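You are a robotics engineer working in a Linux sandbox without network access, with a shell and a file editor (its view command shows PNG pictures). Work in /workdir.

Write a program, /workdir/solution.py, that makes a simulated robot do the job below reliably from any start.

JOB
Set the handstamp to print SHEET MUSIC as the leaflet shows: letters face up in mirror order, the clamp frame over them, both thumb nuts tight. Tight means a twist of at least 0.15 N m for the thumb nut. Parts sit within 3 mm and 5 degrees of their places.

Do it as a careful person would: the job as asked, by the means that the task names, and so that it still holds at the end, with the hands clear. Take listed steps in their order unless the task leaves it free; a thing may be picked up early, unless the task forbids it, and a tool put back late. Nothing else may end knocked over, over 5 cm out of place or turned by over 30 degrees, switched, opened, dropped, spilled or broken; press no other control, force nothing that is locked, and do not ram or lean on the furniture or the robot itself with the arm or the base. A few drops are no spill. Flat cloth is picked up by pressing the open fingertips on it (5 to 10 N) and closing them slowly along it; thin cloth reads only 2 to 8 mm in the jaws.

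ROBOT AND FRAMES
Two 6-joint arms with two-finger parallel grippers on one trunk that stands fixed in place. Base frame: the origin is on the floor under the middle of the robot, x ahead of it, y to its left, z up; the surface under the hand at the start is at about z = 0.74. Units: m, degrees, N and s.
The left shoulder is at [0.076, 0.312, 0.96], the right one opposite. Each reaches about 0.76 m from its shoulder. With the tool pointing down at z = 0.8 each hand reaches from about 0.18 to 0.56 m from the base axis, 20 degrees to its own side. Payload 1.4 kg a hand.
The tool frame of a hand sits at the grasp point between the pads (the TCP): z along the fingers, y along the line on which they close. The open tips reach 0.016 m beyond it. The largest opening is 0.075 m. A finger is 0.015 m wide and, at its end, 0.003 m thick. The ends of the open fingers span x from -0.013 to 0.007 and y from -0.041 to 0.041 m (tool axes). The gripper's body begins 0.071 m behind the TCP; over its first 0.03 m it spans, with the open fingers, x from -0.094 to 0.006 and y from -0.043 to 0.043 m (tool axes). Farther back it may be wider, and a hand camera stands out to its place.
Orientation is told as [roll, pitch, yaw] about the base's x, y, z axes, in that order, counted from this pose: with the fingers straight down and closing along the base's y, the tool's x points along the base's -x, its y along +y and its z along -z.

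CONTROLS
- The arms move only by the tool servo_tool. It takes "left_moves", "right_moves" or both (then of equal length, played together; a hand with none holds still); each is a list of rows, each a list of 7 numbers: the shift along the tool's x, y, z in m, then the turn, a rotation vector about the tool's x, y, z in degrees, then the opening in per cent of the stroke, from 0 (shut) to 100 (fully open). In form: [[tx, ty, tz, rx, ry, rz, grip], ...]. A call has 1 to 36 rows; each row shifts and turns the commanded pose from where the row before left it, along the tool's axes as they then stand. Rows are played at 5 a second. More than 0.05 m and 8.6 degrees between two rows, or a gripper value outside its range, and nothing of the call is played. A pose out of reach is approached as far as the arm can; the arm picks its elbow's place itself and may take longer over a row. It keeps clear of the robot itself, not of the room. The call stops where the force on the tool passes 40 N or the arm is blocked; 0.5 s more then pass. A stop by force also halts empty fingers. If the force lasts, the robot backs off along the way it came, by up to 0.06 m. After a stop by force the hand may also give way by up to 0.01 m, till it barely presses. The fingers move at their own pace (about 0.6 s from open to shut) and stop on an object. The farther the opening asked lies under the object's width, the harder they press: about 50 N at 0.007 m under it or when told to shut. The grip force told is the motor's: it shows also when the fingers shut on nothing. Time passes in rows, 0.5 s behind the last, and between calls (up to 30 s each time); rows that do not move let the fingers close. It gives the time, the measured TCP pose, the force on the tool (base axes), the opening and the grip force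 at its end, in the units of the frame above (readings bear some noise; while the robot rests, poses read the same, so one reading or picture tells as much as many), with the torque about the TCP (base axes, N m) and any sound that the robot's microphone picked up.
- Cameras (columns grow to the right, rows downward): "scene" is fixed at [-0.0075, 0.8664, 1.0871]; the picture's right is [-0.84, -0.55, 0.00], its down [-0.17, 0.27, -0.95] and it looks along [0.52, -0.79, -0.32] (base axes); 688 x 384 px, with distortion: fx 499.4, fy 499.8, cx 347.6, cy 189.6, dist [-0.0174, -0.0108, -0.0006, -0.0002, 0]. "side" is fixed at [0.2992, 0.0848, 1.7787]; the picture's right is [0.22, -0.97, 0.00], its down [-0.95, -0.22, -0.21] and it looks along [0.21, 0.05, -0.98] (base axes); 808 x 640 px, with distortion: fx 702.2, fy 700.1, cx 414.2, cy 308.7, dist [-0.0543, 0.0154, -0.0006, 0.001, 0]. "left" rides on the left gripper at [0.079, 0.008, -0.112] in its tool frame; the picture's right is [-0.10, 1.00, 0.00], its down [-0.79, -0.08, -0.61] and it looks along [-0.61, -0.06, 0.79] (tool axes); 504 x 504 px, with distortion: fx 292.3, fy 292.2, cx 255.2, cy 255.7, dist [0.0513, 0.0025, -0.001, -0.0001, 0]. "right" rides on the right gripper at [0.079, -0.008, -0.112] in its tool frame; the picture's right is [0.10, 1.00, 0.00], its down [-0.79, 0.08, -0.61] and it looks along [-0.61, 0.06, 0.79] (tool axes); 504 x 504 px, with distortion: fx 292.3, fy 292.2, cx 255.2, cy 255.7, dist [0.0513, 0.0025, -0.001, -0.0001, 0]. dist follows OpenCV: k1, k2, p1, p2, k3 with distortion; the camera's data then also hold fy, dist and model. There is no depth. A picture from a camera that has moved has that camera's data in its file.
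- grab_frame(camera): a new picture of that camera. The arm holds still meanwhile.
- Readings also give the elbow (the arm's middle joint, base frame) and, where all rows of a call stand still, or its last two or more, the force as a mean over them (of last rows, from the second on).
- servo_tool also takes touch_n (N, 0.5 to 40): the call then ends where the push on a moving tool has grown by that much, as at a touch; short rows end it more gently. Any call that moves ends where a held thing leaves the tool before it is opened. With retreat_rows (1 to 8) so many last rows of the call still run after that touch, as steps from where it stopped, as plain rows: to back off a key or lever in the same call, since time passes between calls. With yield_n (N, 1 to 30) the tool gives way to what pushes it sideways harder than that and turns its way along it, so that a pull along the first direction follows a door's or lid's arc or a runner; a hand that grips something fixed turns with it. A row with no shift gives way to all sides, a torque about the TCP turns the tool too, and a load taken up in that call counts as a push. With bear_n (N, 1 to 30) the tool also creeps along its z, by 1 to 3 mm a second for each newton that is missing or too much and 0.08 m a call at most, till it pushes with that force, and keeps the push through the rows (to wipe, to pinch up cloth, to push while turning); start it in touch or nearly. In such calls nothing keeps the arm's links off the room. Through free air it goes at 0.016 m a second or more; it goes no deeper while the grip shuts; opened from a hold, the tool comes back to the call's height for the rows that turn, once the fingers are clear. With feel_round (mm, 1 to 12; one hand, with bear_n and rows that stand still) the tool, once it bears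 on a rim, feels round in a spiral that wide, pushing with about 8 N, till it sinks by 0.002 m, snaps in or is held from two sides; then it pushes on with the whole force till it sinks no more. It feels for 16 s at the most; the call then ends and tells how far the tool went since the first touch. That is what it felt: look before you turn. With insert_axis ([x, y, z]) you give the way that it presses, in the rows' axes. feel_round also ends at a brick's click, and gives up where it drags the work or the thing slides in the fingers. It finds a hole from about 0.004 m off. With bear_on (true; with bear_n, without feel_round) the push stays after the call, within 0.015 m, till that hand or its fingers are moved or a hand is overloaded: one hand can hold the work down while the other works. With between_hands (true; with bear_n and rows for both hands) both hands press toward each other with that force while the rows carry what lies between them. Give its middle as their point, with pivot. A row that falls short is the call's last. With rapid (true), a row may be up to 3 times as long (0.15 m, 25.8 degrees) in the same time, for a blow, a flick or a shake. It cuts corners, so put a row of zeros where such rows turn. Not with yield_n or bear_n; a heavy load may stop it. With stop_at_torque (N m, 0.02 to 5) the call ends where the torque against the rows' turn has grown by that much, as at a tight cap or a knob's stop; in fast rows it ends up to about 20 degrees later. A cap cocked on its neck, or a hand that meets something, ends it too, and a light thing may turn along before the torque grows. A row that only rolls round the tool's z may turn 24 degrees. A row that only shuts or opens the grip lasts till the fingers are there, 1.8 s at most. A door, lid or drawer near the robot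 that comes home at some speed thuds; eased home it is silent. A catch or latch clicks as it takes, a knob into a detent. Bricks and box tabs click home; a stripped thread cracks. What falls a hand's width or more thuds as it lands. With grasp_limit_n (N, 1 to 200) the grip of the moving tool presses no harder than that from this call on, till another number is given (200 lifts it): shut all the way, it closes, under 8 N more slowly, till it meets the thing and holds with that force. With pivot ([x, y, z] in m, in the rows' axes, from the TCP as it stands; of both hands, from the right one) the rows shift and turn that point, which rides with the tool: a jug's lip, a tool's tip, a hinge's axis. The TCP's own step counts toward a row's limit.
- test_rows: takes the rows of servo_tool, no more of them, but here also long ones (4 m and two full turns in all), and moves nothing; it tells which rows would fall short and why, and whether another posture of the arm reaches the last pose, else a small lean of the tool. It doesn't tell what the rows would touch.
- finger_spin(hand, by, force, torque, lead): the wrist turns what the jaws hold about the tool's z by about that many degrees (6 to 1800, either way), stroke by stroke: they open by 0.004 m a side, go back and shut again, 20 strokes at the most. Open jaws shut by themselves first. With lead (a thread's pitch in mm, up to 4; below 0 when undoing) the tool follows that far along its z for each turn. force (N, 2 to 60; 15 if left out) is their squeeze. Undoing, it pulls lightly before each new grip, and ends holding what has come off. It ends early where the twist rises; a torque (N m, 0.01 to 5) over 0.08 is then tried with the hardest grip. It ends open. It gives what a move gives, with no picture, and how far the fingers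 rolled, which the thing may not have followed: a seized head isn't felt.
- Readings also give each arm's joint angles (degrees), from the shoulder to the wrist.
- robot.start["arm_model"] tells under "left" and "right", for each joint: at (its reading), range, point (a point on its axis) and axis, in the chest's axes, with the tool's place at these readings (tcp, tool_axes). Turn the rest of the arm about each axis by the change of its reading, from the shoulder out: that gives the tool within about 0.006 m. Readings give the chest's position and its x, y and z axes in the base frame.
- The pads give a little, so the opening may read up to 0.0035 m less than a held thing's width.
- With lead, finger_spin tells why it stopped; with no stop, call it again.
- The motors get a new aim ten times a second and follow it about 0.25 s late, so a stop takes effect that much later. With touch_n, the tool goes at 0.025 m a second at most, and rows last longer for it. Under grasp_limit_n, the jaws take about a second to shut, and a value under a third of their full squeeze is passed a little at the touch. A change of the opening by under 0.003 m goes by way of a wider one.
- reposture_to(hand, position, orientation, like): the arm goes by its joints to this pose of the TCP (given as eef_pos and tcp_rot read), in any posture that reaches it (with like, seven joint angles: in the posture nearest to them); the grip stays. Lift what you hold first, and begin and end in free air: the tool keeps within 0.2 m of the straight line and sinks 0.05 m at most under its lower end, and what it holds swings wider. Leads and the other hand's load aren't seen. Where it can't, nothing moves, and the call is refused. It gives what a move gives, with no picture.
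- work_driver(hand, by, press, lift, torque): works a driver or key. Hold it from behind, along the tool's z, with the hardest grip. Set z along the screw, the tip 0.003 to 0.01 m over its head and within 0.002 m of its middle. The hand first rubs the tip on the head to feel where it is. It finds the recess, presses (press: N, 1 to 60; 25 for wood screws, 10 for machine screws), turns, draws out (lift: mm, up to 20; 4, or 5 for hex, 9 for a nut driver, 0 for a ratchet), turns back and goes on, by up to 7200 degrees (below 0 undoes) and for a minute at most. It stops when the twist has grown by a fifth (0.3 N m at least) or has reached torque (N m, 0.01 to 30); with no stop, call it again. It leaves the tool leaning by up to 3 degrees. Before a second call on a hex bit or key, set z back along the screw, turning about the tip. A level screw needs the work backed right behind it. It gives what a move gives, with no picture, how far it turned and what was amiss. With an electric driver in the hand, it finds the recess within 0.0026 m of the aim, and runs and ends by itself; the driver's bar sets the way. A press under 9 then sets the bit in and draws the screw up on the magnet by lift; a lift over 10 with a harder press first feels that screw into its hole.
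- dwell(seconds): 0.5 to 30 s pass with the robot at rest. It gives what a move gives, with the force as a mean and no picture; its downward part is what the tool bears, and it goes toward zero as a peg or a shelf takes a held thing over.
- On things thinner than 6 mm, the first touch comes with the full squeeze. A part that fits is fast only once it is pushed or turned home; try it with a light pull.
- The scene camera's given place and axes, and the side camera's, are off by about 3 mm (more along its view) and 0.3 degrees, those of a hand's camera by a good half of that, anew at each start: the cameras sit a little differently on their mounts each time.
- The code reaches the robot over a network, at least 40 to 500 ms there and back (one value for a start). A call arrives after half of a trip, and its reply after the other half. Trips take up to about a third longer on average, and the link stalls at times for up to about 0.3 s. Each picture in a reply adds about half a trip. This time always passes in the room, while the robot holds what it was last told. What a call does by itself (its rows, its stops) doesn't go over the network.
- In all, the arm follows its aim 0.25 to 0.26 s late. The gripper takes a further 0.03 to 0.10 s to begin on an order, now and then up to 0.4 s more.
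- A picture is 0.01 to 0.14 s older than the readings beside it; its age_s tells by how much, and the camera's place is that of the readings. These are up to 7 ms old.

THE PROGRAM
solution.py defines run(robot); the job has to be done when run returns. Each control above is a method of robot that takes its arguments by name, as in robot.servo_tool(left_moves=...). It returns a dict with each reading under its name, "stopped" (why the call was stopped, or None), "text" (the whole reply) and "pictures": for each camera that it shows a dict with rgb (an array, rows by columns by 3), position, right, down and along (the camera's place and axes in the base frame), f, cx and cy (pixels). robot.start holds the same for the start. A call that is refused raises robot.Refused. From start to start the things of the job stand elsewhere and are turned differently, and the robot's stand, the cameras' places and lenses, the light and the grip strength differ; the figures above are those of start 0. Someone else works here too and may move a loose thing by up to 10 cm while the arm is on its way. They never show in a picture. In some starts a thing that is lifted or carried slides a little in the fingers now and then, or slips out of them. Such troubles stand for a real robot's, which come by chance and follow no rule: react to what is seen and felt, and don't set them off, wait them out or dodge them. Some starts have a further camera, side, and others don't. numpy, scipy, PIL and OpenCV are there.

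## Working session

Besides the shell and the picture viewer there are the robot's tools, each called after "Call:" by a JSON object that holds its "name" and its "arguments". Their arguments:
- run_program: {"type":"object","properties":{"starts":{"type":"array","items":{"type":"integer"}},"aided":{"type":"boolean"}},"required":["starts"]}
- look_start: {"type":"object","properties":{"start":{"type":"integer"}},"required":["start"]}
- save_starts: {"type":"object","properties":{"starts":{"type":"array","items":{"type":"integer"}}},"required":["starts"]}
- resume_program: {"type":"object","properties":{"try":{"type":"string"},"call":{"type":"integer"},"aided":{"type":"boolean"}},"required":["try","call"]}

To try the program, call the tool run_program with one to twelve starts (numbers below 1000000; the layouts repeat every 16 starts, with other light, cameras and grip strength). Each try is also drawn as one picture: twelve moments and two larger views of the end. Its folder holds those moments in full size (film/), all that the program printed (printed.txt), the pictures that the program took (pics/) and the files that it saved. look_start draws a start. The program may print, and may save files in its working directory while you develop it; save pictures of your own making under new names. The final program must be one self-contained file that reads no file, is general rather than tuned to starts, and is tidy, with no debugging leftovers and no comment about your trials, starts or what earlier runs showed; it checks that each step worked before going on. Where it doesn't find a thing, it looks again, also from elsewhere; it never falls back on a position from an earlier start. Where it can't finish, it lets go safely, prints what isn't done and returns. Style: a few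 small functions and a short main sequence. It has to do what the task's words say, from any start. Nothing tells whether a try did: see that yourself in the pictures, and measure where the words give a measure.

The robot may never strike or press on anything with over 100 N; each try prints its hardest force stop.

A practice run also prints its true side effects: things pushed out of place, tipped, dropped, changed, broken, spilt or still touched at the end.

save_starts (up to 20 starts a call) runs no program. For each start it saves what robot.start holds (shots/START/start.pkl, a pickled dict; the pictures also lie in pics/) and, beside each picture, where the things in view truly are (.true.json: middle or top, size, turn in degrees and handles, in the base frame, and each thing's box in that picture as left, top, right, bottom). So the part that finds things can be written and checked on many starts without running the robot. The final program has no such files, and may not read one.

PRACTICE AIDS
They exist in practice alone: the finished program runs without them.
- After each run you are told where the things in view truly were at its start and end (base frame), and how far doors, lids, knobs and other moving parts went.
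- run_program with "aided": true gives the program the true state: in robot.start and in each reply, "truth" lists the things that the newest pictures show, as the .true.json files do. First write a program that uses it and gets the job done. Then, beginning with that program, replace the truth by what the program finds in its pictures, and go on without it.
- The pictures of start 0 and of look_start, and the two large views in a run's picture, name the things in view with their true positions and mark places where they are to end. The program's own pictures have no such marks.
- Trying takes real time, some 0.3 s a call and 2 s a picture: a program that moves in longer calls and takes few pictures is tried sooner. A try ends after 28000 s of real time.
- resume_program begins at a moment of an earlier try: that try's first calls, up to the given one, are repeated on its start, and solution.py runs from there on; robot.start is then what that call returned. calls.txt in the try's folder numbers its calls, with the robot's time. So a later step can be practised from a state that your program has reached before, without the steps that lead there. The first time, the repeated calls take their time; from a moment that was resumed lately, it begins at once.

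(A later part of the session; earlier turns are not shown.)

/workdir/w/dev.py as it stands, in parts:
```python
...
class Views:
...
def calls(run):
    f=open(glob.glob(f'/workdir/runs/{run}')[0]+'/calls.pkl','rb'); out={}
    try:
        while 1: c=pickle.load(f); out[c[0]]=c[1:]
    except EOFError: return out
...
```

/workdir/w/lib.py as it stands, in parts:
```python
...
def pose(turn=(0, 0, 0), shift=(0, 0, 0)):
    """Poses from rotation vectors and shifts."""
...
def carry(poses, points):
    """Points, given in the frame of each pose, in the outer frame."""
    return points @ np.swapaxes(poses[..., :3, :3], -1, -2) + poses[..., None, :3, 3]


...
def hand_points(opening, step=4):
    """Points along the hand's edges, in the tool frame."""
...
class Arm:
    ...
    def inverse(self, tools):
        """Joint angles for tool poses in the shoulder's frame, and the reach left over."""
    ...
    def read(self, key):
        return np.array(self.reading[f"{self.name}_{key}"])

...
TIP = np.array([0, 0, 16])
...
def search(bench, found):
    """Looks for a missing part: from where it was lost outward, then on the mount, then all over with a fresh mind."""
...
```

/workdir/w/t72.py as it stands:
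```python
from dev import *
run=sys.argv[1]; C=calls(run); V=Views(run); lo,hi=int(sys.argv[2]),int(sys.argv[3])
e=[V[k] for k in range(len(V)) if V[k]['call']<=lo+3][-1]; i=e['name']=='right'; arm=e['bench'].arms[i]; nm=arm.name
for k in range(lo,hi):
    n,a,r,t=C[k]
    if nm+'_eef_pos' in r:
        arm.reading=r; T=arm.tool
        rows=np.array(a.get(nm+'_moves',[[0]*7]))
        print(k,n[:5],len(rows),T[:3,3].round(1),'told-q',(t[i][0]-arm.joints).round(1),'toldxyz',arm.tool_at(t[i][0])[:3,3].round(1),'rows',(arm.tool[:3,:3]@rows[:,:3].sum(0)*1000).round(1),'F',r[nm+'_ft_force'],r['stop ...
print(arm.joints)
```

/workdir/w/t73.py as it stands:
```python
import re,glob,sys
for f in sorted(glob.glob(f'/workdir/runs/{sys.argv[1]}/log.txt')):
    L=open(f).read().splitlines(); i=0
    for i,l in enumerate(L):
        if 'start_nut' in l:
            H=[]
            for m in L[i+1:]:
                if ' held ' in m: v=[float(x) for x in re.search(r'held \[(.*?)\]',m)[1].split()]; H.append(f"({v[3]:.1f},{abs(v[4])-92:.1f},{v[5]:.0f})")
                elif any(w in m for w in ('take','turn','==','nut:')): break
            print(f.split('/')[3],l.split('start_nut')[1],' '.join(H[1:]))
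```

View /workdir/w/a.png

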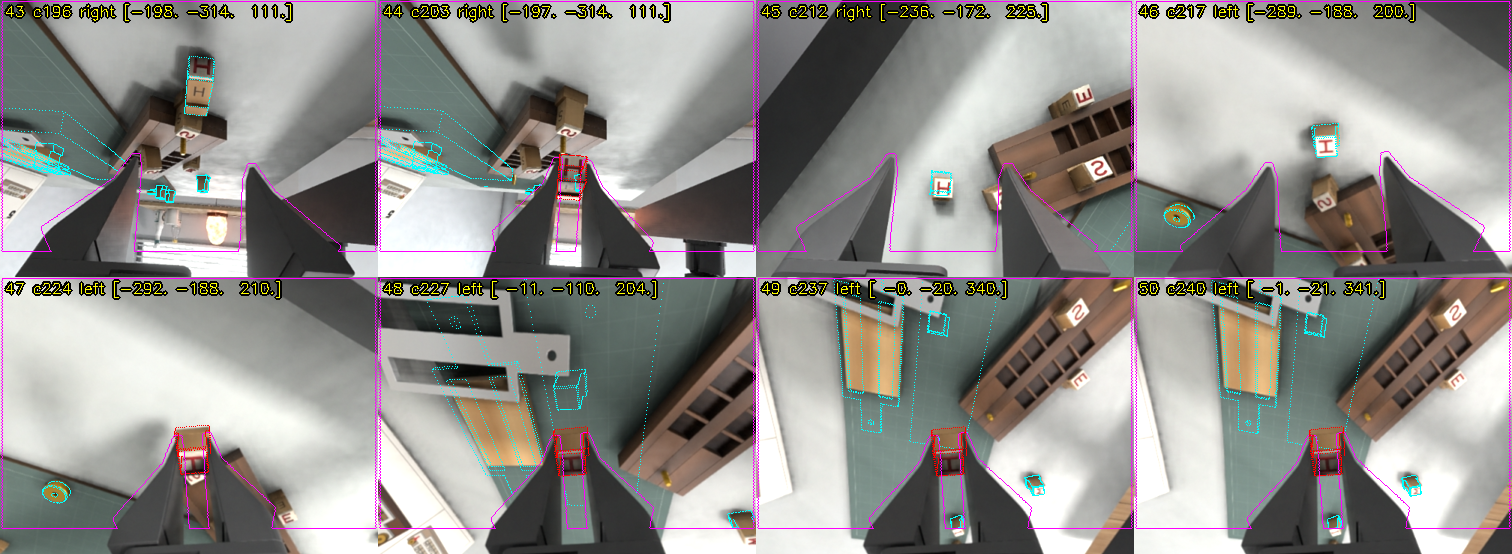

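```bash
cd /workdir/w; export OMP_NUM_THREADS=1; python3 t72.py 048_start26 152 182 | cut -c1-170; python3 - <<'E'
from dev import *
C=calls('048_start26'); V=Views('048_start26'); arm=V[39]['bench'].arms[0]
for k in (175,176):
    if C[k][0]!='servo_tool' or 'left_moves' not in C[k][1]: continue
    prev=max(j for j in range(k) if 'left_eef_pos' in C[j][2]); arm.reading=C[prev][2]; T=arm.tool; print(k,arm.joints)
    for r in C[k][1]['left_moves']:
        T=T@pose(r[3:6],1000*np.array(r[:3])); print('   ',carry(T,[TIP])[0].round(),round(carry(T,hand_points(25))[:,2].min()))
E
```

```text
153 servo 6 [203.2 210.5  32.7] told-q [-0.1 -1.3  3.8 -2.1 -0.1 -0.2] toldxyz [200.4 210.8  26.7] rows [ 13.2   0.2 -51.1] F [4.7, 0.2, 0.2] 
154 dwell 1 [201.6 210.1  30.5] told-q [-0.1 -0.6  2.1 -1.4 -0.2 -0.3] toldxyz [200.4 210.8  26.7] rows [0. 0. 0.] F [4.2, 1.0, 0.4] 
155 dwell 1 [201.5 210.1  30.3] told-q [-0.1 -0.5  1.8 -1.2 -0.2 -0.3] toldxyz [200.4 210.8  26.7] rows [0. 0. 0.] F [5.0, -0.5, 0.0] 
156 servo 6 [197.4 208.6  12.1] told-q [ 0.   1.1 -3.3  2.  -0.1 -0.2] toldxyz [200.2 208.6  17.1] rows [ -1.3  -3.  -15.8] F [-4.6, -0.1, -0.1] 
157 dwell 1 [197.5 208.6  12.2] told-q [ 0.   1.1 -3.2  1.9 -0.1 -0.2] toldxyz [200.2 208.6  17.1] rows [0. 0. 0.] F [-5.7, -0.6, 1.0] 
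158 servo 4 [201.  210.   14.5] told-q [-0.  -1.   2.8 -1.5  0.1 -0.1] toldxyz [198.7 210.7  10.8] rows [2.  2.5 1.3] F [6.3, 0.4, -0.1] 
159 servo 1 [200.5 210.2  12.1] told-q [-0.  -1.1  2.4 -1.2  0.1 -0.1] toldxyz [198.7 210.7  10.8] rows [0. 0. 0.] F [3.9, 1.5, 0.4] 
160 servo 9 [173.3 207.6  39.2] told-q [-0.  -2.2  3.3 -1.5  0.1 -0. ] toldxyz [173.6 208.   45.1] rows [-29.7  -1.4  33. ] F [3.8, 0.4, -1.2] 
161 dwell 1 [173.3 207.6  39.2] told-q [-0.  -2.2  3.3 -1.5  0.1 -0. ] toldxyz [173.6 208.   45.1] rows [0. 0. 0.] F [4.2, -0.2, -1.5] 
162 servo 6 [172.  207.4  43.4] told-q [ 0.   0.9 -1.7  0.5  0.   0.1] toldxyz [173.5 207.3  42.9] rows [-3.4 -1.   2.5] F [2.7, -0.4, -0.6] 
163 dwell 1 [172.  207.4  43.5] told-q [ 0.   0.9 -1.6  0.5 -0.   0. ] toldxyz [173.5 207.3  42.9] rows [0. 0. 0.] F [2.8, -0.8, 0.1] 
164 servo 6 [174.9 207.9  47.9] told-q [-0.  -1.7  4.  -2.5 -0.  -0. ] toldxyz [175.3 208.2  45.8] rows [2.2 1.2 5.8] F [4.2, 0.9, 0.4] 
165 dwell 1 [174.9 207.8  49. ] told-q [-0.   2.5 -4.5  2.4 -0.1 -0.1] toldxyz [175.3 208.2  45.8] rows [0. 0. 0.] F [-8.4, -0.8, -1.5] 
166 dwell 1 [175.  207.8  49.1] told-q [-0.   2.4 -4.3  2.2 -0.1 -0.1] toldxyz [175.3 208.2  45.8] rows [0. 0. 0.] F [-8.4, -1.1, -0.8] 
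167 servo 6 [183.2 209.8  65. ] told-q [ 0.2  0.4  2.7 -0.7  0.2  0.2] toldxyz [175.4 207.1  45.8] rows [ 0.8 -1.  -0.3] F [-6.0, 0.2, 0.9] 
168 dwell 1 [179.1 208.5  56.2] told-q [ 0.1 -0.2  2.4 -1.1  0.2  0.2] toldxyz [175.4 207.1  45.8] rows [0. 0. 0.] F [-3.8, 0.4, 1.3] 
169 dwell 1 [179.2 208.5  56.2] told-q [ 0.1 -0.4  2.7 -1.2  0.1  0.1] toldxyz [175.4 207.1  45.8] rows [0. 0. 0.] F [-4.3, -0.5, 1.8] 
170 servo 5 [162.2 204.7  19.8] told-q [ 0.  -3.7  3.3 -3.1 -0.  -0. ] toldxyz [173.7 205.6  42.9] rows [ -8.6  -2.7 -14. ] F [6.3, 0.9, -3.9] 
171 dwell 1 [166.6 205.9  24.6] told-q [ 0.1 -2.8  2.3 -1.7 -0.   0.1] toldxyz [173.7 205.6  42.9] rows [0. 0. 0.] F [5.6, 0.1, -1.7] 
172 dwell 1 [166.6 205.9  24.6] told-q [ 0.1 -2.8  2.3 -1.7 -0.   0.1] toldxyz [173.7 205.6  42.9] rows [0. 0. 0.] F [4.4, 0.2, -1.0] 
173 servo 7 [174.2 208.6  45.3] told-q [-0.   0.3 -0.2  0.2 -0.   0. ] toldxyz [173.4 208.9  42.9] rows [ 1.4  4.  17. ] F [-1.2, 0.0, -0.8] 
174 dwell 1 [174.2 208.6  45.4] told-q [-0.   0.3 -0.2  0.1 -0.   0. ] toldxyz [173.4 208.9  42.9] rows [0. 0. 0.] F [0.6, -0.4, -0.6] 
175 servo 20 [-193.3 -147.    78.1] told-q [ 0.2 -0.3 -1.6  0.5 -0.6  0.1] toldxyz [-189.7 -156.    87.4] rows [-537.5  101.2   58.2] F [-2.9, 2.4, -1.8] 
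176 dwell 1 [-191.4 -149.2   80.5] told-q [ 0.2 -0.2 -1.2  0.5 -0.7  0.1] toldxyz [-189.7 -156.    87.4] rows [0. 0. 0.] F [-1.9, 2.1, -2.1] 
177 dwell 1 [-191.3 -149.4   80.6] told-q [ 0.2 -0.2 -1.2  0.4 -0.7  0. ] toldxyz [-189.7 -156.    87.4] rows [0. 0. 0.] F [-1.0, 1.8, -2.1] 
178 servo 6 [-183.8 -159.2   30.1] told-q [ 0.1  0.5  1.1 -0.4 -0.5  0.2] toldxyz [-190.7 -154.5   22.9] rows [  2.7  -8.3 -59.8] F [-0.6, -1.0, 1.5] 
179 dwell 1 [-183.8 -159.2   30.1] told-q [ 0.1  0.5  1.1 -0.4 -0.5  0.2] toldxyz [-190.7 -154.5   22.9] rows [0. 0. 0.] F [-0.5, -0.8, 0.4] 
180 servo 14 [-186.8 -155.8   14.8] told-q [-0.1 -0.2 -0.1 -0.1  0.1  0.3] toldxyz [-185.2 -156.7   16.7] rows [  0.7   0.9 -10.4] F [-1.6, 1.5, -0.8] 
181 servo 1 [-187.1 -156.    14.9] told-q [-0.1 -0.2 -0.1 -0.1  0.1  0.3] toldxyz [-185.2 -156.7   16.7] rows [0. 0. 0.] F [-0.5, 1.5, -0.6] 
[ 46.12  35.54 111.98  19.67  66.59 -58.6 ]Traceback (most recent call last):
  File "<stdin>", line 5, in <module>
  File "<stdin>", line 5, in <genexpr>
KeyError: 0
```

```bash
cd /workdir/w; export OMP_NUM_THREADS=1
python3 t73.py '048_*' | cut -c1-230; cat > t74.py <<'E'
import re,glob,sys,collections
rows=[]
for f in sorted(glob.glob(f'/workdir/runs/{sys.argv[1]}/log.txt')):
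    L=open(f).read().splitlines()
    for i,l in enumerate(L):
        if 'seat_block' in l:
            dips=[];sl=0
            for m in L[i+1:]:
                if ' dip ' in m: dips.append(f"{sl//2}{m.split('dip')[1].replace(' ',',').replace(',,',',')[1:]}"); sl=0
                elif 'slide' in m: sl+=1
                elif any(w in m for w in ('take','==','letter')): break
            rows.append((int(re.search(r'sl(\d+)',l)[1]),f.split('/')[3][9:],l.split('seat_block')[1],dips))
for lo,hi in ((0,10),(10,20),(20,30),(30,40),(40,50),(50,70)):
    R=[r for r in rows if lo<=r[0]<hi]; print(lo,hi,len(R),dict(collections.Counter(len(r[3]) for r in R)))
for r in rows:
    if len(r[3])>1: print(r[1],r[2],' '.join(r[3]))
E
python3 t74.py '048_*'; grep -h HEIGHT ../runs/048_*/log.txt | awk '{print $5,$6}' | tr '\n' ' '
```

```text
048_start25  sl0b sk0  (-1.7,-0.5,44)
048_start25  sl1b sk1  (-1.9,-0.5,50) (-0.1,1.4,44)
048_start26  sl2c sk2  (-0.2,0.0,46)
048_start26  sl2c sk-1  (1.1,1.0,51) (-1.1,0.1,45)
048_start27  sl5c sk-4  (1.5,0.0,52) (-1.3,0.0,46)
048_start27  sl0b sk-0  (0.7,2.0,51) (0.1,-1.6,51) (-0.6,-0.1,45)
048_start28  sl19c sk0  (-1.3,-0.6,51) (0.4,0.1,45)
048_start28  sl56c sk-1  (1.0,-1.1,50) (1.4,-0.3,50) (0.6,-1.2,50) (1.2,-1.3,50) (1.3,-2.5,50) (0.5,-0.7,50) (-0.4,0.1,50) (2.4,-0.1,50) (1.8,-1.5,50) (-2.1,1.3,44)
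048_start28  sl3c sk-1  (-0.2,1.5,41)
048_start28  sl1c sk1  (-1.0,1.0,44)
048_start28  sl3b sk1  (-0.7,2.0,46)
048_start29  sl2c sk2  (-0.5,0.0,45)
048_start29  sl45c sk-0  (1.2,-2.3,51) (-0.9,-3.1,51) (-0.2,-2.0,51) (1.2,0.3,45)
048_start30  sl0c sk-0  (-0.9,-0.7,44)
0 10 62 {1: 47, 2: 9, 3: 6}
10 20 16 {1: 14, 2: 2}
20 30 28 {1: 26, 2: 1, 3: 1}
30 40 12 {1: 9, 3: 2, 2: 1}
40 50 4 {1: 3, 3: 1}
50 70 3 {3: 1, 1: 1, 2: 1}
25  [-20.  22.  32.] side1 zx-0.00 sl3b sk0  5[17.2,-3.2,8.8] 3[,1.1,-0.6,-2.1]
26  [ 20. -22.  32.] side-1 zx0.02 sl3b sk-1  1[-10.7,,6.3,-15.6] 1[,0.6,2.1,-2.2]
26  [20.  0. 32.] side1 zx-0.01 sl16c sk0  5[-2.4,-6.6,1.7] 3[-3.3,-3.1,-1.1]
26  [-20. -43.  32.] side1 zx0.02 sl2c sk-1  5[,14.5,-14.3,10.3] 5[,11.5,-14.4,,7.7] 5[,14.1,-16.2,,9.4]
26  [-20. -43.  32.] side-1 zx-0.02 sl1c sk0  5[-14.6,-0.3,10.5] 5[-1.4,-4.4,-0.1]
26  [-20.  43.  32.] side1 zx0.00 sl1c sk-0  5[,12.9,-10.8,,8.6] 5[14.1,-9.5,7.3] 5[,3.6,-2.4,-1.7]
27  [ 20. -22.  32.] side-1 zx0.02 sl38c sk1  5[-10.7,-2.1,,6.1] 5[-13.3,-2.1,,4.8] 5[-9.5,-3.3,6.5]
28  [20. 43. 32.] side-1 zx-0.00 sl13b sk0  5[-7.7,-3.1,9.4] 3[-0.4,2.4,-1.5]
28  [-20. -43.  32.] side1 zx0.36 sl21c sk0  5[16.1,-3.9,9.1] 3[,0.,,1.1,-2.2]
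28  [-20. -22.  32.] side1 zx0.00 sl54c sk2  5[14.5,-2.6,8.5] 5[14.5,-1.7,6.9] 3[,2.1,0.5,-1.1]
29  [ 20. -43.  32.] side-1 zx0.01 sl26c sk0  5[,-9.5,-12.6,,7.,] 5[,-8.2,-13.,,5.1] 1[-1.3,-0.2,-2.2]
29  [20.  0. 32.] side1 zx0.00 sl4b sk-0  5[18.6,-4.9,8.7] 3[,0.3,1.4,-2.8]
29  [20. 22. 32.] side1 zx0.02 sl4b sk-1  5[20.3,-5.3,8.,] 3[,0.6,1.7,-2.8]
29  [20. 43. 32.] side1 zx0.01 sl2c sk-0  5[26.2,-5.7,8.7] 5[22.9,-6.9,7.1] 5[21.9,-8.1,8.4]
31  [ 20. -43.  32.] side1 zx0.51 sl30c sk1  5[15.7,-2.2,9.5] 1[-2.2,0.9,-1.8]
31  [ 20. -22.  32.] side1 zx-0.00 sl9b sk0  5[20.9,-6.3,7.9] 3[,1.7,1.5,-3.,]
31  [20. 43. 32.] side1 zx0.01 sl39c sk-0  5[19.3,-5.7,9.3] 5[18.3,-2.8,7.6] 5[19.8,-3.9,9.8]
31  [-20.   0.  32.] side1 zx0.02 sl8b sk-1  5[15.1,-3.2,5.7] 1[,1.7,2.1,-4.5]
32  [-20.   0.  32.] side1 zx0.01 sl3b sk-1  5[17.2,-1.7,7.5] 5[17.2,-1.8,6.7] 5[,5.,,0.8,-1.1]
33  [-20.  43.  32.] side1 zx-0.01 sl42c sk0  5[14.5,-4.5,8.6] 5[14.5,-1.9,6.5] 5[15.8,-2.8,7.8]
34  [20.  0. 32.] side1 zx0.01 sl9b sk-1  5[18.4,-3.9,9.1] 3[,2.,,1.7,-1.5]
34  [20. 22. 32.] side1 zx0.01 sl9b sk-1  5[19.5,-6.1,8.1] 5[20.6,-3.6,7.7] 3[3.2,0.8,0.3]
35  [20.  0. 32.] side1 zx0.02 sl4b sk-1  5[23.5,-7.2,8.7] 3[,2.,-0.6,-2.1]
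35  [-20.  43.  32.] side1 zx0.01 sl4b sk-1  5[15.7,-4.,,8.2] 5[17.3,-2.2,7.6] 5[,3.,-0.2,-0.6]
36  [ 20. -43.  32.] side1 zx0.77 sl51c sk-1  5[,7.6,-4.5,7.7] 1[-1.5,-0.8,-3.5]
FRAME 27.4 NUT 39.7 NUT 39.3 FRAME 26.2 NUT 42.5 NUT 39.5 FRAME 26.6 NUT 39.6 NUT 39.0 FRAME 26.8 NUT 39.9 FRAME 26.4 NUT 39.8 NUT 39.2 FRAME 26.5 NUT 40.2 FRAME 26.6 NUT 39.7 NUT 39.4 FRAME 26.9 NUT 39.1 NUT 40.1 FRAME 26.7 NUT 40.1 NUT 39.4 FRAME 26.9 NUT 39.9 NUT 39.3 FRAME 27.0 NUT 39.2 NUT 39.7 FRAME 26.7 NUT 40.1 NUT 39.0 Traceback (most recent call last):
  File "/workdir/w/t73.py", line 8, in <module>
    if ' held ' in m: v=[float(x) for x in re.search(r'held \[(.*?)\]',m)[1].split()]; H.append(f"({v[3]:.1f},{abs(v[4])-92:.1f},{v[5]:.0f})")
                                           ~~~~~~~~~~~~~~~~~~~~~~~~~~~~~~^^^
TypeError: 'NoneType' object is not subscriptable
```

```bash
cd /workdir; ls w w/src; wc -l w/src/*
```

```text
w:
Cs.pkl
Cs0.pkl
Cs2.pkl
D.pkl
V0.pkl
Vs.pkl
__pycache__
a.png
b.png
build.py
crop.py
dev.py
e60.py
e61.py
e62.py
ed.py
edge0.py
ex.py
exp_seat.py
kin.py
lib.py
m.py
mont.py
o1.txt
o2.txt
scene0.png
scene1.png
side0.png
side1.png
side2.png
side3.png
src
src_033
src_040
src_048
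summ.py
summ2.py
t1.py
t10.py
t11.py
t12.py
t13.py
t14.py
t15.py
t16.py
t17.py
t18.py
t19.py
t2.py
t20.py
t21.py
t22.py
t23.py
t24.py
t25.py
t26.py
t27.py
t28.py
t29.py
t3.py
t30.py
t31.py
t32.py
t33.py
t34.py
t35.py
t36.py
t37.py
t38.py
t39.py
t4.py
t40.py
t41.py
t42.py
t43.py
t44.py
t45.py
t46.py
t47.py
t48.py
t49.py
t5.py
t50.py
t51.py
t52.py
t6.py
t60.py
t61.py
t62.py
t63.py
t64.py
t65.py
t66.py
t7.py
t70.py
t71.py
t72.py
t73.py
t74.py
t8.py
t9.py
vis0.py

w/src:
00_head.py
10_geometry.py
20_shapes.py
30_arm.py
40_vision.py
50_bench.py
60_plan.py
70_handling.py
80_job.py
   23 w/src/00_head.py
   66 w/src/10_geometry.py
  107 w/src/20_shapes.py
  191 w/src/30_arm.py
  217 w/src/40_vision.py
  450 w/src/50_bench.py
  224 w/src/60_plan.py
  317 w/src/70_handling.py
  125 w/src/80_job.py
 1720 total
```

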